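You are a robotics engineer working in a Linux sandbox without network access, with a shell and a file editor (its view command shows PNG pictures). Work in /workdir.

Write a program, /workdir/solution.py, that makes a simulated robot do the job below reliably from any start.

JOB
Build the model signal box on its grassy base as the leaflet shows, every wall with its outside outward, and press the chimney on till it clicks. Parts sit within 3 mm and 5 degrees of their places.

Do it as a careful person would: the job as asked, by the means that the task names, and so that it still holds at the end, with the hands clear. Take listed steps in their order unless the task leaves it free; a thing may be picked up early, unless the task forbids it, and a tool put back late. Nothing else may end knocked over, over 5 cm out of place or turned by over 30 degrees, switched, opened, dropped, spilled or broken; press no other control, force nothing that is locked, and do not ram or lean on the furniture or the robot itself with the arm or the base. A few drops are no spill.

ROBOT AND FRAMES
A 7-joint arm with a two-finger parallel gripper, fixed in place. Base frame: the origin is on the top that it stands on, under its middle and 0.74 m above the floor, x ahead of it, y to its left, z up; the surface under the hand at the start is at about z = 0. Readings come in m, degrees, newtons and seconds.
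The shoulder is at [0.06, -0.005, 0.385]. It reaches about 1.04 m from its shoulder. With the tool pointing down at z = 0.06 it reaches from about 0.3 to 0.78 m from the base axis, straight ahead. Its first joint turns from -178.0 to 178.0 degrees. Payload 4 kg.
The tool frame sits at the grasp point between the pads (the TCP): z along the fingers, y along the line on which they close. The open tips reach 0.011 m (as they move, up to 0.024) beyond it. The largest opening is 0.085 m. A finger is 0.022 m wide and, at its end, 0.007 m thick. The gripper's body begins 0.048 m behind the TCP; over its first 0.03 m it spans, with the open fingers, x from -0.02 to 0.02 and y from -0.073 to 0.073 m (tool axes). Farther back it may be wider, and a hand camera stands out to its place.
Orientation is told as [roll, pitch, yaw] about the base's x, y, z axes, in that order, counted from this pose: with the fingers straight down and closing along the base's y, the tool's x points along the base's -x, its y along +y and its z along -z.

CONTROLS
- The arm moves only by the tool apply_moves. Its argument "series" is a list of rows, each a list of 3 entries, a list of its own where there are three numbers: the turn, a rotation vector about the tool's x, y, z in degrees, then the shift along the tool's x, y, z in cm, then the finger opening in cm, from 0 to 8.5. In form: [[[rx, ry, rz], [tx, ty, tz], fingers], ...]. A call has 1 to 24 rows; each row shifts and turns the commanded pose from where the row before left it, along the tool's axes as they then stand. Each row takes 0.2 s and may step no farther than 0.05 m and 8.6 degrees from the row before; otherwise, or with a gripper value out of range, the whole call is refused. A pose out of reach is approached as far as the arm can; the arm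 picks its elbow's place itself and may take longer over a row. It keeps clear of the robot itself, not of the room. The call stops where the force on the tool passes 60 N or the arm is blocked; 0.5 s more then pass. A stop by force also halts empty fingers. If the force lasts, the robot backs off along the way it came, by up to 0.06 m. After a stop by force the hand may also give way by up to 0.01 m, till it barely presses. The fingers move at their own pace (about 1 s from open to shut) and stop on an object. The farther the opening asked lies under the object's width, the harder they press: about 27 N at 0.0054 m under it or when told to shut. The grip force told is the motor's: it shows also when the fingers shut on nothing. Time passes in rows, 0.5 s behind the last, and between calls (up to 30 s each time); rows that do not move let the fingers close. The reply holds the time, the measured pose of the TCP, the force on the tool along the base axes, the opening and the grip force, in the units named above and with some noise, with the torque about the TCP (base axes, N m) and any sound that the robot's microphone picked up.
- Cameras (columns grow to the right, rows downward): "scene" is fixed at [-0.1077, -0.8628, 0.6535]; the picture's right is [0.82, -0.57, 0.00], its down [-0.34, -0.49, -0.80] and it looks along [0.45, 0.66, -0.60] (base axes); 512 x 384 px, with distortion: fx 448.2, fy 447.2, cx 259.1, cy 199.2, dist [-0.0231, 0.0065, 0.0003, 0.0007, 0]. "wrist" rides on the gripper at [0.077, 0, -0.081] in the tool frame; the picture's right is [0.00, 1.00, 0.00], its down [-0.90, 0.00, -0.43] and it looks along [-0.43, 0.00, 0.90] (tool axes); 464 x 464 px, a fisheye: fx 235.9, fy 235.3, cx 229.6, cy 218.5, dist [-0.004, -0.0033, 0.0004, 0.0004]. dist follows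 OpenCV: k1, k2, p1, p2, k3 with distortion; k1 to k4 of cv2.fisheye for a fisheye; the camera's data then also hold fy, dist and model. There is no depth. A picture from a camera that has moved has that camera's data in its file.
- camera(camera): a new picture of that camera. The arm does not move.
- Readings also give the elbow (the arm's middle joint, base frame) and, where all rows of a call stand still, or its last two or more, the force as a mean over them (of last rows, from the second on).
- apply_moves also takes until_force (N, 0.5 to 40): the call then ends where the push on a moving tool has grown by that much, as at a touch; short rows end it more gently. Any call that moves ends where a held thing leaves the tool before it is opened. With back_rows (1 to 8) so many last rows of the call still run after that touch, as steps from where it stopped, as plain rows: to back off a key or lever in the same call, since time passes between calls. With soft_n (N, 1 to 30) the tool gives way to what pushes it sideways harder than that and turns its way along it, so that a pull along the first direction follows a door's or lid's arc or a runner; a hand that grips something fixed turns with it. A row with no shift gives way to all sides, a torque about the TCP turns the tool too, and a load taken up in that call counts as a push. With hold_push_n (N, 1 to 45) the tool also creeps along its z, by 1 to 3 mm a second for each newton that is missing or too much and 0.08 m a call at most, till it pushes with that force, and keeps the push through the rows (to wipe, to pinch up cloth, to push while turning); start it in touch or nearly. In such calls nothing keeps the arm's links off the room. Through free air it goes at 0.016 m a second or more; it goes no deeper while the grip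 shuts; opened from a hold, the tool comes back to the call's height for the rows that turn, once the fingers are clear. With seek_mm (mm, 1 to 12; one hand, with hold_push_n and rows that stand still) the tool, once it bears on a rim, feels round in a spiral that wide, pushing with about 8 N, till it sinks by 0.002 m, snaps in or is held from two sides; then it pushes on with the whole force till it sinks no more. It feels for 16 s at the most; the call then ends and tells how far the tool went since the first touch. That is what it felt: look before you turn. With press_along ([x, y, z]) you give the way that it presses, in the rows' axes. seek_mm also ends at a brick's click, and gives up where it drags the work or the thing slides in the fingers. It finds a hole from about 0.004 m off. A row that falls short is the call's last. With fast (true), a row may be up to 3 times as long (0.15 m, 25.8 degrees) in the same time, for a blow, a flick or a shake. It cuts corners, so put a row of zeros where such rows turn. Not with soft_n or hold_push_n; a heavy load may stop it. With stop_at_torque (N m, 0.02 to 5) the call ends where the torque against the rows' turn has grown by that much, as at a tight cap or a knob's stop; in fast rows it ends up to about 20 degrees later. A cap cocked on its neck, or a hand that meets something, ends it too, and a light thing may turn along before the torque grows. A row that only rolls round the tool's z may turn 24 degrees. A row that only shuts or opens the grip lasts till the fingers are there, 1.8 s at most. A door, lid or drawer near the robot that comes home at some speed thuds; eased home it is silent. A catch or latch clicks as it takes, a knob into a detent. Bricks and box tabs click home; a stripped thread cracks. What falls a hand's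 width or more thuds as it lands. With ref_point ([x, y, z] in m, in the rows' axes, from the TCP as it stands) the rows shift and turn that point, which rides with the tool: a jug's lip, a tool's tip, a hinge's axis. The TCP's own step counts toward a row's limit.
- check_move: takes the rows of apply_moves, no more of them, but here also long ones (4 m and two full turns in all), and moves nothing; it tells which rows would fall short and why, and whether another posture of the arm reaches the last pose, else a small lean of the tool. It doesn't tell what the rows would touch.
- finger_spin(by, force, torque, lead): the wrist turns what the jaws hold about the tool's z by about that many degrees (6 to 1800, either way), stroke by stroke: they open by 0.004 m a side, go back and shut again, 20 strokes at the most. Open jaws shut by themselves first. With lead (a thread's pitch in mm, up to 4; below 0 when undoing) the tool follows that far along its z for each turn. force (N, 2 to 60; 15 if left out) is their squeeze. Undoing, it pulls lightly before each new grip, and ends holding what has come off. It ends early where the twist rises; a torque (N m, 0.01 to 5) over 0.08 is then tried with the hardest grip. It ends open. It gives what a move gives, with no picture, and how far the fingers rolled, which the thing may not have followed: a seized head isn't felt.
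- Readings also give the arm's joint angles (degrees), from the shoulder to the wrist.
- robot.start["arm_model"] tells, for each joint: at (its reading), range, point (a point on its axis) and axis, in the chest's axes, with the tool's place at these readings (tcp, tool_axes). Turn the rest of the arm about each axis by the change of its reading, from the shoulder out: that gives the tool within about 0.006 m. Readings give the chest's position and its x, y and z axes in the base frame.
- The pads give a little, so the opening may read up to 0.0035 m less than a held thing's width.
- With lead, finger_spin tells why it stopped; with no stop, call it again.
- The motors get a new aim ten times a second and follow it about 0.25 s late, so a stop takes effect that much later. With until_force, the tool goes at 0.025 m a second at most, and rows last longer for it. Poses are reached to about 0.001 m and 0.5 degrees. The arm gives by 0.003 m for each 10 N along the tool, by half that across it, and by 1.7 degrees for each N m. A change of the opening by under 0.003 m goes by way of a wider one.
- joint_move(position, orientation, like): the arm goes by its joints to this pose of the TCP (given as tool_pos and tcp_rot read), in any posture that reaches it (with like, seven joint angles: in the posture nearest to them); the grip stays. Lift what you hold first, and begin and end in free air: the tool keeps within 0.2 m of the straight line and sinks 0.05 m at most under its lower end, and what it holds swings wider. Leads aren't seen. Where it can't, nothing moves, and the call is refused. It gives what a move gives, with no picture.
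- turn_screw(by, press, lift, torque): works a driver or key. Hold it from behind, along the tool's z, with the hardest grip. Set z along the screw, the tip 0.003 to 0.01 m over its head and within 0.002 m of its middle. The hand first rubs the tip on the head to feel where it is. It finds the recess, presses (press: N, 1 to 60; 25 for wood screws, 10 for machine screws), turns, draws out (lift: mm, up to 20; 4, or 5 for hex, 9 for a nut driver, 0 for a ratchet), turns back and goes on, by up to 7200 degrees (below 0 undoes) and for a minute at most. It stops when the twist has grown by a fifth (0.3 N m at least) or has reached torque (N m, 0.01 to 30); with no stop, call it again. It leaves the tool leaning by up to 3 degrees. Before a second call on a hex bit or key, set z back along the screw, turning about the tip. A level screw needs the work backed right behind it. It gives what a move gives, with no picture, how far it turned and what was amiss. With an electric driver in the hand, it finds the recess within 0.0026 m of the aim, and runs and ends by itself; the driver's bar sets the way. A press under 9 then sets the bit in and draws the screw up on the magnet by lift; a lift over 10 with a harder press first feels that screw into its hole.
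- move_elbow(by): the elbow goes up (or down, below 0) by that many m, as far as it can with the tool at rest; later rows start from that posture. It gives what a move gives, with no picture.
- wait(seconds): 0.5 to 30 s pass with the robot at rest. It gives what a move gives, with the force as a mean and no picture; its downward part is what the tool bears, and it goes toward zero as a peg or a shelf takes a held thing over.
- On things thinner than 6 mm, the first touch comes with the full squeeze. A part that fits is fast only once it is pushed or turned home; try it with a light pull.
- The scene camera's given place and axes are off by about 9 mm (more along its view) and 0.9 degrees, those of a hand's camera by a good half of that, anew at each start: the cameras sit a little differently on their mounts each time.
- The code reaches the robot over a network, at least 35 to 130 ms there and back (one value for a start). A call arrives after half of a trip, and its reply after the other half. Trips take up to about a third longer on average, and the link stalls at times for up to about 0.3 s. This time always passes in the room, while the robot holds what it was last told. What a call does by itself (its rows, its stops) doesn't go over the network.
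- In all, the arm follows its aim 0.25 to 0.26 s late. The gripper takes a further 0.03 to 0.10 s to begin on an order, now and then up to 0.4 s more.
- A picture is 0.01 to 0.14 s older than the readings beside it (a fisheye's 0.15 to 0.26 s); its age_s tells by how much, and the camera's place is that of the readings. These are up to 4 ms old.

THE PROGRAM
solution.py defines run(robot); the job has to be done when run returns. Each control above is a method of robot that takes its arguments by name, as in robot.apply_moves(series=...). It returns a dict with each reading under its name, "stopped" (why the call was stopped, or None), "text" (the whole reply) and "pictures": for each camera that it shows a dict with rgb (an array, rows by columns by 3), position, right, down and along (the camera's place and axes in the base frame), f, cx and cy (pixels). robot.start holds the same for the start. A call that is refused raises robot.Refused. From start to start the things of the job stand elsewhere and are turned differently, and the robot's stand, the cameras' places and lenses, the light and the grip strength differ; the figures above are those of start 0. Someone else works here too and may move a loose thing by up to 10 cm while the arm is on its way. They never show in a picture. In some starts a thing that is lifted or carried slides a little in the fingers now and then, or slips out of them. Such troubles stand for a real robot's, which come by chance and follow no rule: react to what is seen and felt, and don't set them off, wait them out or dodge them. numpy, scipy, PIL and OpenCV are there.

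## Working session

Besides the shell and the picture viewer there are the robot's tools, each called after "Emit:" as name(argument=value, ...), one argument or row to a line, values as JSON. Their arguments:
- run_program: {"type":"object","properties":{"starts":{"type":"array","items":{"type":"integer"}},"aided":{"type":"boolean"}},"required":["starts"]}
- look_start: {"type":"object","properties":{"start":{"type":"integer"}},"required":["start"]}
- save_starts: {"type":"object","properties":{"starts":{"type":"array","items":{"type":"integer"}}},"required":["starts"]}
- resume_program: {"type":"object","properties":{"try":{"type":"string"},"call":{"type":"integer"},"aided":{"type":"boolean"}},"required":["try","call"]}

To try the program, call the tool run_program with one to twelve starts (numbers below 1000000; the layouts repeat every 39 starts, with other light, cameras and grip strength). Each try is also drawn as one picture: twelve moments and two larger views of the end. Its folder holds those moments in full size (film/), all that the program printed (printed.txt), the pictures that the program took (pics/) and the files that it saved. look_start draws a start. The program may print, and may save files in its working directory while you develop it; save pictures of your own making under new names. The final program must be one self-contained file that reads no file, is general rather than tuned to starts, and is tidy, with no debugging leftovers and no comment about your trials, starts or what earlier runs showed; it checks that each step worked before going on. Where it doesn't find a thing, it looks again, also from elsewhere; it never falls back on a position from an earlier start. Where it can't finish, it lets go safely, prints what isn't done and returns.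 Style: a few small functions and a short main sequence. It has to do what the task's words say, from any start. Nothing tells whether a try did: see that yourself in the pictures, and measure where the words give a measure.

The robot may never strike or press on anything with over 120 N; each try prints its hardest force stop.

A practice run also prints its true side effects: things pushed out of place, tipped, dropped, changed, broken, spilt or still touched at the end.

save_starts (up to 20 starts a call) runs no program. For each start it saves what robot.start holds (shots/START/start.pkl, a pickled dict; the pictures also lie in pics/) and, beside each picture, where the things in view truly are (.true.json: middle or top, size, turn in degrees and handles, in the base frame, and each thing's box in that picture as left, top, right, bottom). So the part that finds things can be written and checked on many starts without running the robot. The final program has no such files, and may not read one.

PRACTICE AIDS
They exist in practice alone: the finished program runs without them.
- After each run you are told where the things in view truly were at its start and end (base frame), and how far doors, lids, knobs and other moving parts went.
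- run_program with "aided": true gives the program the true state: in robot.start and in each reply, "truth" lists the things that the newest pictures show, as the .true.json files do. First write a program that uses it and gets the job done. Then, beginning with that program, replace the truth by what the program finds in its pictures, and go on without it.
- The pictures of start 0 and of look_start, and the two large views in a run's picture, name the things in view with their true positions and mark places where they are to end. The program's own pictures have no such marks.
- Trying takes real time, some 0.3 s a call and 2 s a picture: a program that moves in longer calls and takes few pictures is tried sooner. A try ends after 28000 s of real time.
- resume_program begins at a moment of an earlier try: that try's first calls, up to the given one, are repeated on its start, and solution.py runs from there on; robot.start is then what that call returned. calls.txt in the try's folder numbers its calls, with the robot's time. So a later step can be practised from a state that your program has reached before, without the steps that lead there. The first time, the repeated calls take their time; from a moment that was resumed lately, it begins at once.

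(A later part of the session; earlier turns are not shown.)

```bash
cd /workdir && cat src/60_plan.py
```

```text
# ---------------------------------------------------------------- planning

# The leaflet's order. Each part has the part that takes it, its pose there, and how far above that it first meets it.
PLACES = {
    'staircase': ('base', pose((-113, 11.2, 18)), 3),
    'locking frame': ('base', pose((0, 0, 18)), 3),
    'plain short wall': ('base', pose((-65, 0, 18), z=-90), 56),
    'plain long wall': ('base', pose((0, 42, 18), z=180), 56),
    'brick door wall': ('base', pose((65, 0, 18), z=90), 56),
    'windowed wall': ('base', pose((0, -42, 18)), 56),
    'floor': ('base', pose((0, 0, 74)), 5),
    'stove': ('floor', pose((38, 18, 6)), 5),
    'lever frame': ('floor', pose((-8, -20, 6)), 3),
    'boarded door wall': ('floor', pose((-65, 0, 6), z=-90), 50),
    'long boarded wall': ('floor', pose((0, 42, 6), z=180), 50),
    'short glazed wall': ('floor', pose((65, 0, 6), z=90), 50),
    'long glazed wall': ('floor', pose((0, -42, 6)), 50),
    'roof': ('floor', pose((0, 0, 50)), 7),
    'chimney': ('roof', pose((42, 32, 25)), 6),
}
ALIKE = {'locking frame': 180, 'chimney': 90, 'stove': 15}
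# Pairs of faces to hold: their middle with y across them, the width between them, and their size along x and z.
HANDLES = {
    'staircase': [(pose((10, 0, 35)), 22, (28, 24)), (pose((0, 0, 3), z=90), 70, (22, 6))],
    'locking frame': [(pose((0, 0, 16)), 18.2, (40, 20)), (pose((0, 0, 13), z=90), 70, (18, 26))],
    'lever frame': [(pose((0, 0, 7)), 13.8, (40, 14)), (pose((0, 0, 7), z=90), 60, (14, 14))],
    'floor': [(pose((-6, 13, 17)), 14, (36, 20))],
    'roof': [(pose((0, 0, 40)), 14.5, (40, 16))],
    'stove': [(pose((0, 0, 14)), 16, (6, 20))],
    'chimney': [(pose((0, 0, 17)), 16, (14, 22))],
}
for name in RACK_SLOTS:
    length, _, height = np.ptp(SHAPES[name].corners, axis=0)
    HANDLES[name] = [(pose((0, 0, height - 14)), 5, (56, 28)), (pose((0, 0, height / 2), x=90), height, (length, 5)),
                     (pose((0, 0, height / 2), z=90, y=90), length, (height, 5))][:2 + int(length < 80)]
Move = collections.namedtuple('Move', 'start goal grasp width opening release')


def things(world, *without):
    return [(SHAPES[name], T) for name, T in world.items() if name not in without]


def alike(name, T):
    """The poses in which a part looks the same as in this one."""
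    return [T @ pose(z=turn) for turn in range(0, 360, ALIKE.get(name, 360))]


def place(world, name):
    host, T, _ = PLACES[name]
    return world[host] @ T


@functools.cache
def grasps(name):
    """Tool poses in a part's frame, their widths and costs. It is best if much of the pads touches, over the centre of mass."""
    pad = np.array([(x, 0, -z) for x in np.arange(-10.5, 11) for z in np.arange(.5, 28)])
    found = []
    for handle, width, (length, height) in HANDLES[name]:
        centre = moved(inv(handle), SHAPES[name].centre[None])[0]
        for tilt, x, z in itertools.product(range(-180, 180, 6), np.linspace(-1, 1, 7) * min(length / 2 + 4, 18),
                                            np.linspace(-1, 1, 11) * (height / 2 + 3.5)):
            tips = pose((x, 0, z), y=180 + tilt)
            touch = moved(tips, pad)
            touch = touch[(np.abs(touch[:, 0]) <= length / 2) & (np.abs(touch[:, 2]) <= height / 2)]
            if len(touch) > 14 and np.ptp(touch[:, 2]) > 1.9:
                cost = 15 * np.log(len(pad) / len(touch)) + np.abs(touch.mean(0) - centre) @ (.8, 0, .2) + np.hypot(x, z) / 5
                found += [(handle @ tips @ pose((0, 0, -tip(width)), z=flip), width, cost + width / 3) for flip in (0, 180)]
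    return [np.array(column) for column in zip(*found)]


@functools.cache
def pinches(name):
    """Like grasps, but askew over a wall's upper and lower edges: good enough to get it out of an awkward spot."""
    handle, height, (length, _) = HANDLES[name][1]
    found = []
    for skew, side, tilt, x, depth in itertools.product(range(-30, 31, 10), (0, 180), range(-30, 31, 15),
                                                        np.linspace(-1, 1, 7) * (length / 2 - 14), (2.5, 4, 6)):
        sine, cosine = abs(np.sin(np.radians(skew))), np.cos(np.radians(skew))
        width, reach = height * cosine + 5 * sine, height / 2 * sine - 2.5 * cosine + depth - 11 * abs(np.sin(np.radians(tilt)))
        tips = handle @ pose(x=skew, y=side) @ pose((x, 0, reach), y=tilt)
        found += [(tips @ pose((0, 0, -tip(width)), z=flip), width, abs(skew) / 2 + abs(x) / 2 - 5 * depth) for flip in (0, 180)]
    return [np.array(column) for column in zip(*found)]


def way_out(T):
    """The steepest direction in which the open fingers slide off what is between them."""
    return unit(np.array([0, 0, 1]) - T[2, 1] * T[:3, 1])


def strain(tools):
    """A quick rating of tool poses. It is 0 if they are in reach, close about level and are off the table,
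    more near the end of the wrist's roll, else infinite."""
    lowest = moved(tools, np.array([(11, 0, 12), (-11, 0, 12), (-45, 0, -80), (112, 0, -80)]))[..., 2].min(-1)
    possible = reachable(tools, 171) & reachable(raised(tools, 70), 171) & (abs(tools[..., 2, 1]) < .72) & (lowest > 0)
    return np.where(possible, 40 * (abs(polar(tools)[3] - 180) > 160), np.inf)


def opening_for(shape, T, grasp, width, others, margin):
    """The opening with which the hand can come to a part at T in this grasp, or leave it; None if there is none."""
    tool, least = T @ grasp, min(margin, 1)
    for opening in np.minimum(width + np.array([12, 7] if margin > 1 else [12, 7, 4]), 85):
        if all(clear(pose(way_out(tool) * height) @ tool, opening, others, margin) for height in (0, 12, 30, 60)):
            shuts = gap(moved(tool, hand(round(width)).edges[0]), others, least) == least
            return opening if shuts and clear(tool, opening, [(shape, T)], least) else None


def moves(name, start, goals, others, steepest, failed, holds=grasps):
    """Yields a way to take a part with one grasp to each of some poses that differ in place and yaw, the best first.
    Tool poses like those that have failed come later."""
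    if not len(goals):
        return
    tools, widths, costs = holds(name)
    starts, goals, shape = np.array(alike(name, start)), np.array(goals), SHAPES[name]
    tilt, picks = lean(goals[0] @ tools), starts[:, None] @ tools
    drops = np.full((len(goals), len(tools)), np.inf)
    drops[:, tilt < steepest] = strain(goals[:, None] @ tools[tilt < steepest])
    costs = costs + lean(picks) ** 2 / 100 + tilt ** 2 / 70 + abs(polar(picks)[3] - 160) / 60 + 30 * abs(picks[..., 2, 1])
    costs += np.clip(10 - wrist_bend(picks)[0], 0, 30) / 3 + strain(picks) + drops.min(0)
    for T in failed:
        costs += 8 * ((picks[..., :3, :3] * T[:3, :3]).sum((-1, -2)) > 2.9)
    options = sorted((costs[i, j] + extra, i, j, margin) for i, j in np.argwhere((costs < np.inf) & (lean(picks) < 62))
                     for margin, extra in ((4, 0), (2, 8), (1, 20)))
    for n in np.unique(np.geomspace(1, len(options), 4000).astype(int)) if options else ():
        _, i, j, margin = options[n - 1]
        left = np.flatnonzero(drops[:, j] < np.inf)
        opening = len(left) and opening_for(shape, starts[i], tools[j], widths[j], others, margin)
        for k in left[np.argsort(abs(polar(goals[left] @ tools[j])[3] - 150) + drops[left, j])] if opening else ():
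            release = opening_for(shape, goals[k], tools[j], widths[j], others, max(margin, 1.5))
            if release:
                drops[k] = np.inf
                yield Move(starts[i], goals[k], tools[j], widths[j], opening, release)


def stances(name, T):
    """The ways in which a part can wait for a new grasp, those most like its pose T first. Walls can stand on any edge."""
    turned = [pose(y=turn) @ pose(-SHAPES[name].middle) for turn in (90, -90, 180) if name in RACK_SLOTS]
    ways = rests(name) + [raised(way, -moved(way, SHAPES[name].corners)[:, 2].min()) for way in turned]
    return sorted(ways, key=lambda way: -way[2, :3] @ T[2, :3])


def stands(name, T):
    """Whether a part is a wall that stands on an edge."""
    return name in RACK_SLOTS and abs(T[2, 1]) < .3 and np.abs(T[2, :3]).max() > .95


def free_spots(name, near, others):
    """Places on the table with room for a part and the hand, where the arm reaches well, the best and nearest first."""
    ring = np.array([(0, 0, 6)] + [pose(z=a)[:3, :3] @ (SHAPES[name].radius, 0, 6) for a in range(0, 360, 30)])
    spots = [((x, y, 0), abs(np.hypot(x - SHOULDER[0], y) - 480)) for x in range(100, 601, 40) for y in range(-680, 681, 40)]
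    costs = {spot: norm(spot - near) + 10 * max(off, 80) - 30 * gap(ring + spot, others, 50) for spot, off in spots if off < 160}
    return sorted(costs, key=costs.get)


def stopovers(world, name, stance):
    """Poses in which a part can wait for a new grasp: a standing wall in a free slot, others on the bare table."""
    if stands(name, stance):
        others = things(world, name, 'rack')
        waits = [world['rack'] @ pose((x, y, 6), z=turn) @ stance for x, y in RACK_SLOTS.values() for turn in (0, 180)]
    else:
        others = things(world, name)
        waits = [pose(spot, z=yaw) @ stance for spot in free_spots(name, world[name][:3, 3], others)[:12:3] for yaw in range(0, 360, 30)]
    return [T for T in waits if gap(moved(T, SHAPES[name].points), others, 8) == 8]


def distance(world, name, T, other):
    """How far a part at T is from another thing, up to 40."""
    return gap(moved(T, SHAPES[name].points), [(SHAPES[other], world[other])], 40)


def neighbours(world, name, parts):
    """Those of the parts that are near one of them, the nearest first."""
    gaps = {other: distance(world, name, world[name], other) for other in parts if other in world and other != name}
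    return sorted((other for other in gaps if gaps[other] < 40), key=gaps.get)


def plan(world, name, stops, failed=()):
    """The first move of a way that takes a part to its place with so many stopovers, or None."""
    others, start = things(world, name), world[name]
    if not stops:
        return next(moves(name, start, alike(name, place(world, name)), others, 50 if name in RACK_SLOTS else 27, failed), None)
    ways = stances(name, start)
    if stops == 1:
        ways = rests(name)[:1] + [way for way in ways if stands(name, way) and abs(way[2, 2]) < .5]
    for stance in ways[:1] if stops == 3 else ways:
        waits = stopovers(world, name, stance)
        for move in moves(name, start, waits, others, 62, failed):
            if plan({**world, name: move.goal}, name, stops - 1):
                return move


def rescue(world, name, failed):
    """A move that takes a fallen wall, tilted as it is, to the bare table, where it can lie flat; or None."""
    T = pose(-moved(world[name], SHAPES[name].middle[None])[0]) @ world[name]
    waits = stopovers(world, name, raised(T, 8 - moved(T, SHAPES[name].corners)[:, 2].min()))
    return next(moves(name, world[name], waits, things(world, name), 62, failed, pinches), None)


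def slides(world, name):
    """Yields poses to which a fallen wall can slide and where the fingers have room at its edges, the nearest first."""
    shape, others, (tools, widths, costs) = SHAPES[name], things(world, name), pinches(name)
    along, deepest = unit(world[name][:3, 0] * (1, 1, 0)), gap(moved(world[name], shape.points), others, 0) - 1.5
    ways = dict.fromkeys(range(0, 360, 30), world[name])
    for step in range(20):
        for turn, before in list(ways.items()):
            T = ways[turn] = rested(shape, pose(8 * pose(z=turn)[:3, :3] @ along) @ before, others)
            holds = np.flatnonzero((costs < -12) & (strain(T @ tools) == 0) & (lean(T @ tools) < 45))[::3] if step else ()
            if (T - world[name])[2] @ (*shape.middle, 1) > 2 or gap(moved(T, shape.points), others, 0) < deepest:
                del ways[turn]
            elif any(opening_for(shape, T, tools[j], widths[j], others, 2) for j in holds):
                yield ways.pop(turn)


def drags(world, name):
    """Yields where a fallen wall can slide to, each time with a way for the shut fingers that press on its middle."""
    middle = SHAPES[name].middle[None]
    for goal in slides(world, name) if abs(world[name][2, 1]) > .75 else ():
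        start, end = moved(np.array([world[name], goal]), middle)[:, 0] + (0, 0, 10)
        points = np.linspace(start, (*end[:2], start[2]), int(norm(end - start) / 2.5))
        for pitch, yaw in itertools.product((0, 20, -20, 40, -40), range(0, 360, 30)):
            path = np.array([pose(point, z=yaw) @ DOWN @ pose(y=pitch) @ pose((0, 0, -tip(0))) for point in points])
            if not strain(path).any() and all(clear(T, 0, things(world, name), 2) for T in [raised(path[0], 40), *path[::4]]):
                yield goal, path
                break


def handy(world, name):
    """Whether a part can be taken straight to its place, well clear of the house, once those before it are built in."""
    world, house = dict(world), list(itertools.takewhile(name.__ne__, PLACES))
    for other in house:
        if PLACES[other][0] in world:
            world[other] = place(world, other)
    move = plan(world, name, 0)
    house = [(SHAPES[other], world[other]) for other in house if other in world]
    return bool(move) and move.opening > move.width + 5 and clear(move.start @ move.grasp, move.opening, house, 12)


def redirected(world, name, move, goals):
    """The move of a held part, changed to end at the first of these goals that its grasp allows, if need be with a touch."""
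    for margin, goal in itertools.product((1.5, 0, -3), goals):
        release = strain(raised(goal @ move.grasp, 3)) < np.inf and opening_for(SHAPES[name], goal, move.grasp, move.width, things(world), margin)
        if release:
            return move._replace(goal=goal, release=release)
    raise Trouble('the hand cannot take it there')


def viewpoint(point, distance, things, cost):
    """The cheapest tool pose from which the camera faces a point from about this distance, if possible with nothing between."""
    tools = np.array([pose(point, z=yaw) @ DOWN @ pose(y=pitch, x=roll) @ pose(-View.mount[:3, 3] - far * pose(y=-18)[:3, 2])
                      for yaw in range(0, 360, 20) for pitch in range(-45, 46, 15) for roll in (-25, 0, 25)
                      for far in (distance, distance + 50)])
    tools = sorted(tools[reachable(tools) & (wrist_bend(tools)[0] > 8)], key=lambda T: cost(T) + lean(T) + norm(T[:3, 3] - point) / 2)
    for between, T in itertools.product((things, []), tools):
        eye = moved(T, View.mount[None, :3, 3])[0]
        if clear(T, 85, things, 15, every=4) and gap(np.linspace(eye, point, 30)[:-8], between, 8) == 8:
            return T
    raise Trouble('there is no clear view')
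```

```bash
cd /workdir && cat src/50_arm.py src/10_geom.py src/20_models.py
```

```text
# ---------------------------------------------------------------- the arm

DOWN = pose(y=180)
SLIDE = 26  # how far a part may slide down in the fingers


class Trouble(Exception):
    """A step did not work."""


def raised(T, by):
    return pose((0, 0, by)) @ T


def lean(T):
    """How far the tool points off the vertical."""
    return np.degrees(np.arccos(np.clip(-T[..., 2, 2], -1, 1)))


def polar(T):
    """Tool poses as the wrist's bearing, radius and height, the tool's yaw from that bearing, and its tilt."""
    x, y, z = np.moveaxis(T[..., :3, 3] - WRIST * T[..., :3, 2] - SHOULDER, -1, 0)
    bearing, yaw = np.degrees(np.arctan2([y, -T[..., 1, 0] - T[..., 0, 1]], [x, T[..., 1, 1] - T[..., 0, 0]]))
    tilt = lean(T) / (norm(T[..., :2, 2], axis=-1) + 1e-9)
    return np.array([bearing, np.hypot(x, y), z, (yaw - bearing) % 360, T[..., 1, 2] * tilt, -T[..., 0, 2] * tilt])


def from_polar(bearing, radius, z, yaw, *tilt):
    wrist = pose(SHOULDER, z=bearing) @ (radius, 0, z, 1)
    return twist([*wrist[:3], *tilt, 0]) @ pose(z=bearing + yaw) @ DOWN @ pose((0, 0, WRIST))


def wrist_bend(T):
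    """The angle by which the tool points below the forearm's line, and the angle between the two."""
    bearing, radius, z = polar(T)[:3]
    span, turn = np.hypot(radius, z), np.radians(bearing)
    droop = np.arccos(np.clip((span ** 2 + 314.4 ** 2 - 420.8 ** 2) / (2 * 314.4 * span), -1, 1)) - np.arctan2(z, radius)
    out, down = np.cos(turn) * T[..., 0, 2] + np.sin(turn) * T[..., 1, 2], -T[..., 2, 2]
    return np.degrees([np.arctan2(down, out) - droop, np.arccos(np.clip(np.cos(droop) * out + np.sin(droop) * down, -1, 1))])


def reachable(T, roll=160):
    """Whether the elbow and the wrist joints allow these tool poses, with the wrist rolled by so much at the most."""
    bearing, radius, z, yaw = polar(T)[:4]
    return (radius > 252) & (np.hypot(radius, z) < 716) & (abs(yaw - 180) < roll) & (abs(bearing) < 125) & (wrist_bend(T)[1] < 105)


def line(A, B, step=45):
    """Poses along the straight line from A to B."""
    v = untwist(inv(A) @ B)
    n = int(max(norm(v[:3]) / step, norm(v[3:]) / 8)) + 1
    return [A @ twist(v * i / n) for i in range(1, n + 1)]


def swing(A, B):
    """Poses from A to B round the robot, so that the wrist stays in reach and within its turning range."""
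    a, b = polar(A), polar(B)
    for n in itertools.count(len(line(A, B))):
        path = [from_polar(*q) for q in np.linspace(a, b, n + 1)]
        if all(np.less(apart(P, Q), (48, 8.4)).all() for P, Q in zip(path, path[1:])):
            return path[1:]


def gap(points, things, least):
    """How near these points come to the things, where that is less than the given distance."""
    low, high = points.min(0) - least, points.max(0) + least
    for shape, T in things:
        bounds = moved(T, shape.bounds)
        if (bounds.max(0) > low).all() and (bounds.min(0) < high).all():
            own = (points - T[:3, 3]) @ T[:3, :3]
            own = own[(np.abs(own - shape.middle) < shape.bounds[-1] - shape.middle + max(least, 0)).all(1)]
            least = shape.distance(own).min(initial=least) if len(own) else least
    return least


def clear(T, opening, things, margin, load=(), every=2):
    """Whether the hand at T and its load, even if that has slid down, keep this far from the things and the table."""
    fingers = hand(round(opening))
    parts = [(moved(T, HAND_BODY.points[::every // 2]), margin + 4),
             (moved(T, np.vstack([fingers.points[::every], fingers.corners])), margin),
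             *((moved(raised(T @ P, -by), shape.points[::5]), room) for shape, P in load for by, room in ((0, margin), (SLIDE, 1)))]
    return all(gap(points, things, room) >= room and points[:, 2].min() >= min(room, 2) for points, room in parts)


class Arm:
    """Moves the tool through poses and keeps the last readings."""

    def __init__(self, robot):
        self.robot, self.load, self.hold, self.heard = robot, [], None, ''
        self.note(robot.start)
        self.aim, self.opening = self.tool, min(85, self.width)
        picture = robot.start['pictures']['wrist']
        axes = Rotation.from_matrix(np.c_[picture['right'], picture['down'], picture['along']]).as_rotvec(degrees=True)
        View.mount = inv(self.tool) @ twist([*np.multiply(picture['position'], 1000), *axes])

    def note(self, reply):
        roll, pitch, yaw = reply['tcp_rot']
        self.tool = pose(np.multiply(reply['tool_pos'], 1000), z=yaw, y=pitch, x=roll) @ DOWN
        self.width, self.joints = reply['gripper_width'] * 1000, reply['joint angles']
        self.heard += str(reply.get('heard') or '')

    def rows(self, path):
        moves = [untwist(inv(A) @ B) for A, B in zip(path, path[1:])]
        return [[v[3:].tolist(), (v[:3] / 10).tolist(), self.opening / 10] for v in moves]

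    def follow(self, path, rest=0, **options):
        """Goes through the poses and rests for some rows. Tells whether nothing stopped it."""
        path = [self.aim, *path]
        path += path[-1:] * rest
        rows = self.rows(path)
        for i in range(0, len(rows), 24):
            reply = self.robot.apply_moves(series=rows[i:i + 24], **options)
            self.note(reply)
            aim = path[min(i + 24, len(rows))]
            off = apart(aim, self.tool)
            stopped = reply['stopped'] or np.greater(off, (18, 5)).any()
            self.aim = self.tool if stopped or (rest > 1 and np.greater(off, (3.5, 1)).any()) else aim
            if self.load and abs(self.width - self.hold) > 2.5:
                self.hold = self.width
                raise Trouble('it has slipped')
            if stopped:
                return False
        return True

    def creep(self, T, point=(0, 0, 0), within=.35):
        """Brings the tool, and above all a point that rides with it, to a pose that is near.
        The arm rounds its aims, so they are shifted by what is missing till the tool is near enough."""
        for share in 1, 1, .7, .6, .6, .5:
            here, there = moved(np.array([self.tool, T]), np.array([point], float))[:, 0]
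            turn = Rotation.from_matrix(T[:3, :3] @ self.tool[:3, :3].T).as_rotvec(degrees=True)
            turn *= norm(turn) > .42
            if norm((there - here) * (1, 1, .3)) < within and not turn.any():
                break
            aim = twist(np.r_[here + share * (there - here), share * turn]) @ pose(-here) @ self.aim
            if not self.follow(line(self.aim, aim), rest=1):
                raise Trouble('the hand met something')

    def feel(self, shift, force, step=1., rest=0):
        """Moves in small steps till the force has grown by so much. Tells whether it has."""
        count = int(np.ceil(norm(shift) / step))
        path = [pose(np.multiply(shift, i / count)) @ self.aim for i in range(1, count + 1)]
        return not self.follow(path, rest, until_force=force)

    def grip(self, opening):
        self.load, self.opening = [], float(np.clip(opening, 0, 85))
        self.follow([], rest=1)
        self.hold = self.width

    def allows(self, path):
        """Whether the joints can follow these poses."""
        rows = self.rows([self.aim, *path[::-(len(path) // 25 + 1)][::-1]])
        return 'would fall short' not in self.robot.check_move(series=rows)

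    def route(self, goal, things):
        """The lowest clear way, above all loose things, to a pose over the goal: direct, or else by a detour near the robot."""
        openings = {round(max(self.width, 0))} | (set() if self.load else {round(self.opening)})
        points = np.vstack([hand(min(openings)).corners, *(moved(P, shape.corners) for shape, P in self.load)])
        for margin, height, detour in itertools.product((14, 4, -4), range(82, 300, 14), (False, True)):
            up, over = (raised(T, max(0, height - moved(T, points)[:, 2].min())) for T in (self.aim, goal))
            bearing, _, z, yaw = (polar(up) + polar(over))[:4] / 2
            via = from_polar(bearing, 400, z, yaw, 0, 0)
            path = [up, *(swing(up, via) + swing(via, over) if detour else swing(up, over))]
            if all(clear(T, opening, things, margin, self.load, 4) for T in path[::-1] for opening in openings):
                path = line(self.aim, up)[:-1] + path[int(up[2, 3] == self.aim[2, 3]):]
                if self.allows(path):
                    return path
        raise Trouble('there is no clear way')

    def unwind(self, things):
        """Brings a wrist that has flipped over, or an elbow that has strayed, back to the usual posture, high over the table."""
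        yaw = np.clip(polar(self.aim)[3] - self.joints[6] / 2, 10, 350)
        there, usual = (from_polar(-50, 330, 200, turn, -19, -16) for turn in (yaw, 180))
        if not self.follow(self.route(there, things), rest=2):
            raise Trouble('the arm was stopped on its way')
        orientation = Rotation.from_matrix((usual @ DOWN)[:3, :3]).as_euler('xyz', degrees=True)
        with contextlib.suppress(self.robot.Refused):
            self.note(self.robot.joint_move(position=(usual[:3, 3] / 1000).tolist(), orientation=orientation.tolist(),
                                            like=[-50, 15, 0, 120, 0, 22, 0]))
            self.aim = self.tool

    def travel(self, goal, things):
        """Goes over the goal and feels its way down from there."""
        if not self.load and (abs(self.joints[4]) > 100 or abs(self.joints[2]) > 75):
            self.unwind(things)
        path = self.route(goal, things)
        if not self.follow(path, rest=2):
            raise Trouble('the arm was stopped on its way')
        if path[-1][2, 3] > goal[2, 3] + .01 and self.feel(goal[:3, 3] - self.aim[:3, 3], 7, 15, rest=2):
            raise Trouble('the hand met something')

    def look(self):
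        return View(self.robot.camera(camera='wrist')['pictures']['wrist'], self.tool, round(max(self.width, 0)), self.load)
import collections
import contextlib
import functools
import itertools

import cv2
import numpy as np
from numpy.linalg import inv, norm
from scipy.optimize import linprog
from scipy.spatial.transform import Rotation


# ---------------------------------------------------------------- poses and solids

def pose(at=(0, 0, 0), **turns):
    """A 4x4 pose at a place, turned about its own axes in the order given."""
    T = np.eye(4)
    T[:3, 3] = at
    for axis, angle in turns.items():
        T[:3, :3] = T[:3, :3] @ cv2.Rodrigues(np.radians(angle) * np.eye(3)['xyz'.index(axis)])[0]
    return T


def twist(v):
    """Poses from rows of (shift, rotation vector in degrees)."""
    v = np.asarray(v, float)
    T = np.zeros(v.shape[:-1] + (4, 4))
    T[..., :3, :3] = Rotation.from_rotvec(v[..., 3:], degrees=True).as_matrix()
    T[..., :3, 3] = v[..., :3]
    T[..., 3, 3] = 1
    return T


def untwist(T):
    return np.append(T[:3, 3], Rotation.from_matrix(T[:3, :3]).as_rotvec(degrees=True))


def apart(A, B):
    """Distance and angle between two poses."""
    v = untwist(inv(A) @ B)
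    return norm(v[:3]), norm(v[3:])


def moved(T, points):
    return points @ np.swapaxes(T[..., :3, :3], -1, -2) + T[..., None, :3, 3]


def unit(v):
    return v / (norm(v, axis=-1, keepdims=True) + 1e-12)


def box(size, z, colour, at=(0, 0), top=None):
    """A solid is two rings of corners and a colour."""
    signs = np.array([(-.5, -.5), (.5, -.5), (.5, .5), (-.5, .5)])
    return [np.c_[signs * s + at, np.full(4, h)] for s, h in zip((size, top or size), z)] + [colour]


def drum(width, z, colour, at=(0, 0), sides=16):
    a = np.arange(sides) * 2 * np.pi / sides
    return [np.c_[np.c_[np.cos(a), np.sin(a)] * width / 2 + at, np.full(sides, h)] for h in z] + [colour]


def slab(outline, x, colour):
    """An outline in y and z, drawn out along x."""
    return [np.c_[np.full(len(outline), v), outline] for v in x] + [colour]


class Shape:
    """A union of convex solids, with points along its edges and over its faces."""

    def __init__(self, solids, step=3.0):
        planes, self.first, colours, edges, skin = [], [], [], [], []
        for low, high, colour in solids:
            n, k = len(low), len(planes)
            faces = [np.array([low[i], low[(i + 1) % n], high[(i + 1) % n], high[i]]) for i in range(n)] + [low, high]
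            for corners in faces:
                middle = corners.mean(0)
                areas = np.cross(corners - middle, np.roll(corners, -1, 0) - middle) / 2
                normal = unit(areas.sum(0))
                normal *= np.sign(normal @ (middle - np.r_[low, high].mean(0)))
                skin += [(p, len(planes), a) for p, a in spread(corners, norm(areas, axis=1), step)]
                planes.append(np.r_[normal, -normal @ middle])
            for i in range(n):
                j = (i + 1) % n
                for a, b, f, g in ((low[i], low[j], i, n), (high[i], high[j], i, n + 1), (low[j], high[j], i, j)):
                    count = max(1, round(norm(b - a) / min(step, 2.5)))
                    edges += [(a + (b - a) * (t + .5) / count, unit(b - a), k + f, k + g) for t in range(count)]
            self.first.append(k)
            colours += [COLOUR_NAMES.index(colour)] * len(faces)
        self.planes, self.colours = np.array(planes), np.array(colours)
        self.owner = np.searchsorted(self.first, np.arange(len(planes)), 'right') - 1
        self.corners = np.vstack([ring for solid in solids for ring in solid[:2]])
        self.bounds = np.array(list(itertools.product(*zip(self.corners.min(0), self.corners.max(0)))))
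        self.middle = self.bounds.mean(0)
        self.radius = norm(self.corners - self.middle, axis=1).max()
        edges = [np.array(column) for column in zip(*edges)]
        self.edges = [column[self.distance(edges[0]) > -0.05] for column in edges]
        points, face, area = (np.array(column) for column in zip(*skin))
        outer = self.distance(points + 0.05 * self.planes[face, :3]) > 0
        self.points, self.face, self.area = points[outer], face[outer], area[outer]

    def centre(self):
        """The centre of mass."""
        cells = np.array(list(itertools.product((np.arange(25) + .5) / 25, repeat=3)))
        points = self.bounds[0] + cells * np.ptp(self.bounds, axis=0)
        return points[self.distance(points) < 0].mean(0)

    def distance(self, points):
        """Distance of points from the surface, at least; negative inside."""
        height = points @ self.planes[:, :3].T + self.planes[:, 3]
        return np.maximum.reduceat(height, self.first, axis=1).min(1)

    def cast(self, eye, rays):
        """For each ray the distance to the first face that it meets (or infinity) and that face."""
        slope = (rays @ self.planes[:, :3].T + 1e-9).astype(np.float32)
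        t = -(self.planes[:, :3] @ eye + self.planes[:, 3]).astype(np.float32) / slope
        front = np.where(slope < 0, t, -np.inf)
        enter = np.maximum.reduceat(front, self.first, axis=1)
        leave = np.minimum.reduceat(np.where(slope > 0, t, np.inf), self.first, axis=1)
        depth = np.where((enter < leave) & (enter > 0), enter, np.inf)
        return depth.min(1), np.where(self.owner == depth.argmin(1)[:, None], front, -np.inf).argmax(1)


def spread(corners, areas, step):
    """Evenly spread points on a convex face, each with the area that it stands for."""
    middle = corners.mean(0)
    for a, b, area in zip(corners, np.roll(corners, -1, 0), areas):
        count = int(np.ceil(area / step ** 2))
        for i in range(count):
            out, along = np.sqrt((i + .5) / count), (.5 + i * .618034) % 1
            yield middle + out * (a + along * (b - a) - middle), area / count


# ---------------------------------------------------------------- the kit and the robot

# A tone is (brightness, red - green, blue - green), in logs and against the table top. Each colour has its mean tone,
# the way in which that changes with the light, and its further spread in brightness and in hue.
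COLOURS = {
    'table': (.05, 0, 0, .16, 0, .01, .10, .012),
    'board': (0, .13, -.19, .22, -.01, .03, .12, .022),
    'rail': (-.6, .26, -.36, .43, -.03, .08, .15, .025),
    'grass': (-.59, -.16, -.55, .2, 0, .03, .15, .035),
    'stone': (-.16, .03, .025, .2, -.01, .01, .12, .015),
    'plaster': (-.18, .12, -.12, .2, -.02, .02, .12, .022),
    'white': (.15, .05, -.03, .3, -.005, .015, .12, .02),
    'soot': (-1.45, .47, -.2, .25, -.08, .05, .25, .05),
    'brick': (-.92, .56, -.26, .25, -.11, .06, .28, .06),
    'wood': (-.55, .31, -.34, .23, -.04, .10, .18, .025),
    'green': (-1.15, -.27, -.37, .26, -.04, .04, .2, .07),
    'desk': (-1.4, .37, -.33, .36, -.07, .10, .22, .035),
    'black': (-1.3, .06, -.05, .28, -.02, .05, .16, .025),
    'blue': (-.92, -.03, .17, .28, -.03, .06, .18, .03),
    'steel': (-.36, .02, .05, .25, -.03, .06, .2, .025),
    'slate': (-.63, 0, .06, .18, 0, .01, .12, .016),
    'cream': (-.1, .105, -.18, .26, -.033, .05, .16, .025),
    'glass': (-.4, .05, -.09, .3, -.01, .02, .2, .035),
    'pot': (-.65, .45, -.3, .16, -.13, .12, .26, .03),
    'red': (-.8, .5, -.08, .3, -.23, .04, .26, .06),
    'yellow': (-.6, .17, -.5, .13, -.05, .20, .3, .03),
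    'paper': (.16, .05, -.03, .24, 0, .02, .12, .02),
    'hand': (-1.23, .06, -.06, .48, -.01, .03, .15, .04),
}
COLOUR_NAMES = list(COLOURS)
BLACK, PAPER, HAND = map(COLOUR_NAMES.index, ('black', 'paper', 'hand'))


def posts(z, colour):
    """The four slotted corner posts of a storey."""
    pieces = [((10.3, 10.3), (66.85, 43.85)), ((3.7, 3.8), (59.85, 47.1)),
              ((3.8, 3.7), (70.1, 36.85)), ((3.8, 3.8), (59.9, 36.9))]
    return [box(size, z, colour, np.multiply(at, corner)) for size, at in pieces for corner in CORNERS]


def rim(size, z, colour, at):
    (x, y), (length, width) = at, size
    return ([box((length + 4, 2), z, colour, (x, y + s * (width + 2) / 2)) for s in (-1, 1)]
            + [box((2, width), z, colour, (x + s * (length + 2) / 2, y)) for s in (-1, 1)])


def steps():
    ends = [-35 + 5.83 * i for i in range(10)] + [35]
    return [box((b - a, 22), z, colour, ((a + b) / 2, 0)) for i, (a, b) in enumerate(zip(ends, ends[1:]), 1)
            for z, colour in (((0, 6.2 * i - .8), 'brick'), ((6.2 * i - .8, 6.2 * i), 'stone'))]


def wall(long, brick):
    """A wall whose outside faces -y."""
    length = 122 if long else 76
    if not brick:
        return [box((length, 5), (0, 50), 'cream')]
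    return [box((length, 4.9), (.1, 55.9), 'brick'), box((length - 8, .2), (.1, 55.9), 'white', (0, 2.4)),
            box((length - .2, 4.8), (0, 56), 'plaster')]


def patch(width, z, colour, x=0, through=False):
    """A door, window or band on a wall's outside."""
    return box((width, 5.2 if through else .2), z, colour, (x, 0 if through else -2.5))


CORNERS = list(itertools.product((-1, 1), repeat=2))
RACK_SLOTS = {'plain short wall': (68, 26), 'plain long wall': (-68, 78), 'brick door wall': (68, 78),
              'windowed wall': (-68, 26), 'boarded door wall': (68, -78), 'long boarded wall': (-68, -26),
              'short glazed wall': (68, -26), 'long glazed wall': (-68, -78)}
RACK = [box((270, 210), (0, 6), 'board', (-12, 0))] + [box((98 if x < 0 else 60, 3), (6, 15), 'rail', (x, y + s * 4.7))
                                                       for x, y in RACK_SLOTS.values() for s in (-1, 1)]
PATCHES = {'plain long wall': [patch(24, (.2, 55.8), 'soot')],
           'brick door wall': [patch(16.4, (2, 43.3), 'green')],
           'windowed wall': [patch(21, (19.5, 42), 'glass', x) for x in (-34, 0, 34)],
           'boarded door wall': [patch(68, (16.5, 19), 'green'), patch(16.4, (2, 43.7), 'green', -12.8)],
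           'long boarded wall': [patch(115, (16.5, 19), 'green')],
           'short glazed wall': [patch(68, (16.5, 19), 'green'), patch(64, (19, 45), 'glass', through=True)],
           'long glazed wall': [patch(115, (16.5, 19), 'green'), patch(50, (5, 12.3), 'green'),
                                patch(110, (19, 45), 'glass', through=True)]}
SHAPES = {name: Shape(wall(x < 0, y > 0) + PATCHES.get(name, [])) for name, (x, y) in RACK_SLOTS.items()}
SHAPES.update({
    'base': Shape([box((259, 149), (0, 17.8), 'grass', (-35.7, 0)), box((154, 108), (17.8, 18), 'stone'),
                   box((23.8, 68.5), (17.8, 18), 'plaster', (-150.9, -38.8)), *posts((18, 74), 'brick'),
                   *rim((71.6, 19.6), (18, 20.5), 'stone', (0, 0)), *rim((71.6, 23.6), (18, 20.5), 'plaster', (-113, 11.2)),
                   *[drum(4, (74, 78.5), 'stone', (67 * a, 44 * b), 6) for a, b in CORNERS]], 5),
    'floor': Shape([box((146, 100), (0, 6), 'wood'), box((36, 14), (6, 27), 'desk', (-6, 13)),
                    box((16, 9), (27, 27.3), 'paper', (-6, 13)), *posts((6, 56), 'green'),
                    *rim((61.6, 15.6), (6, 8.5), 'black', (-8, -20)), drum(4, (6, 11), 'black', (38, 18), 6)], 4),
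    'roof': Shape([box((146, 100), (0, 8.8), 'slate'), box((162, 116), (8.8, 9), 'slate'),
                   box((162, 116), (9, 30), 'slate', top=(56, 12)), box((40, 13.5), (27, 47), 'cream'),
                   box((41.8, 14.5), (47, 48), 'stone'), box((16, 16), (12, 25), 'stone', (42, 32)),
                   drum(5, (25, 31), 'stone', (42, 32), 6)], 4),
    'staircase': Shape(steps()),
    'locking frame': Shape([box((70, 17.8), (0, 26), 'blue')]
                           + [box((2, 18.2), (2, 26.2), 'steel', (10.8 * (i - 2.5), 0)) for i in range(6)], 2.5),
    'lever frame': Shape([box((60, 13.8), (0, 14.2), 'black')]
                         + [drum(2.6, (14.2, 27), colour, (10 * (i - 2.5), 0), 6)
                            for i, colour in enumerate('red red black blue black yellow'.split())], 2),
    'stove': Shape([drum(14.8, (0, 22), 'black'), drum(16, (22, 24), 'black'), drum(3.7, (24, 36), 'black', sides=8)], 2),
    'chimney': Shape([box((14, 14), (0, 26), 'brick'), box((16, 16), (26, 28), 'stone'), drum(7, (28, 35), 'pot')], 2),
    'rack': Shape(RACK, 8),
    'full rack': Shape(RACK + [(low + (x, y, 6), high + (x, y, 6), colour) for x, y in RACK_SLOTS.values()
                               for low, high, colour in wall(x < 0, y > 0)], 8),
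    'board': Shape([box((260, 310), (0, 6), 'board'), *[box((8, 90), (6, 13), 'rail', (x, -48)) for x in (-90, 0)]], 10),
    'leaflet': Shape([slab([(-96, 0), (96, 0), (96, 3), (-94, 3)], (-210, 210), 'paper'),
                      slab([(-96, 0), (-90, 0), (48, 262), (42, 265)], (-210, 210), 'paper')], 15),
    'room': Shape([box((40, 1600), (0, 999), 'paper', (20, -760)), box((1600, 40), (0, 999), 'paper', (-800, 20))], 90),
    'stand': Shape([box((226, 370), (70, 100), 'hand', (10, 33)), drum(240, (0, 70), 'hand'),
                    drum(110, (100, 450), 'hand', (60, 0))], 40),
})
SHOULDER = np.array([60., 0, 385])
WRIST = 309.5
HAND_BODY = Shape([drum(90, (-WRIST - 45, -80), 'hand', sides=10), box((42, 96), (-165, -135), 'hand', (60, 0)),
                   box((48, 44), (-130, -80), 'hand', (88, 0))], 10)


def tip(opening):
    """How far the fingertips reach beyond the tool point."""
    return np.sqrt(57.5 ** 2 - (opening / 2 - 5.5) ** 2) - 33


@functools.cache
def hand(opening):
    """The fingers and the palm, in the tool frame."""
    y, z = opening / 2, tip(opening)
    swing = np.arcsin(37 / 57.5) - np.arcsin((y - 5.5) / 57.5) - .12
    knee = np.array([30.6 + 31.7 * np.cos(swing), -83.5 + 31.7 * np.sin(swing)])
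    links = [([(y, z), (y + 7, z), (y + 8, z - 37), (y, z - 37)], 11),
             ([(y + 4, z - 30), (y + 13, z - 27), (y + 32, z - 48), (y + 26, z - 58), (y + 2, z - 47)], 14),
             ([(y + 2, z - 41), (y + 13, z - 42), (20, -82), (7, -75)], 19.5),
             ([(y + 19, z - 47), (y + 32, z - 48), knee + (8, -5), (30, -90)], 14)]
    fingers = [slab(np.multiply(outline, (side, 1)), (-x, x), 'hand') for outline, x in links for side in (-1, 1)]
    return Shape(fingers + [box((62, 84), (-80, -49), 'hand', top=(40, 56))], 4)
```

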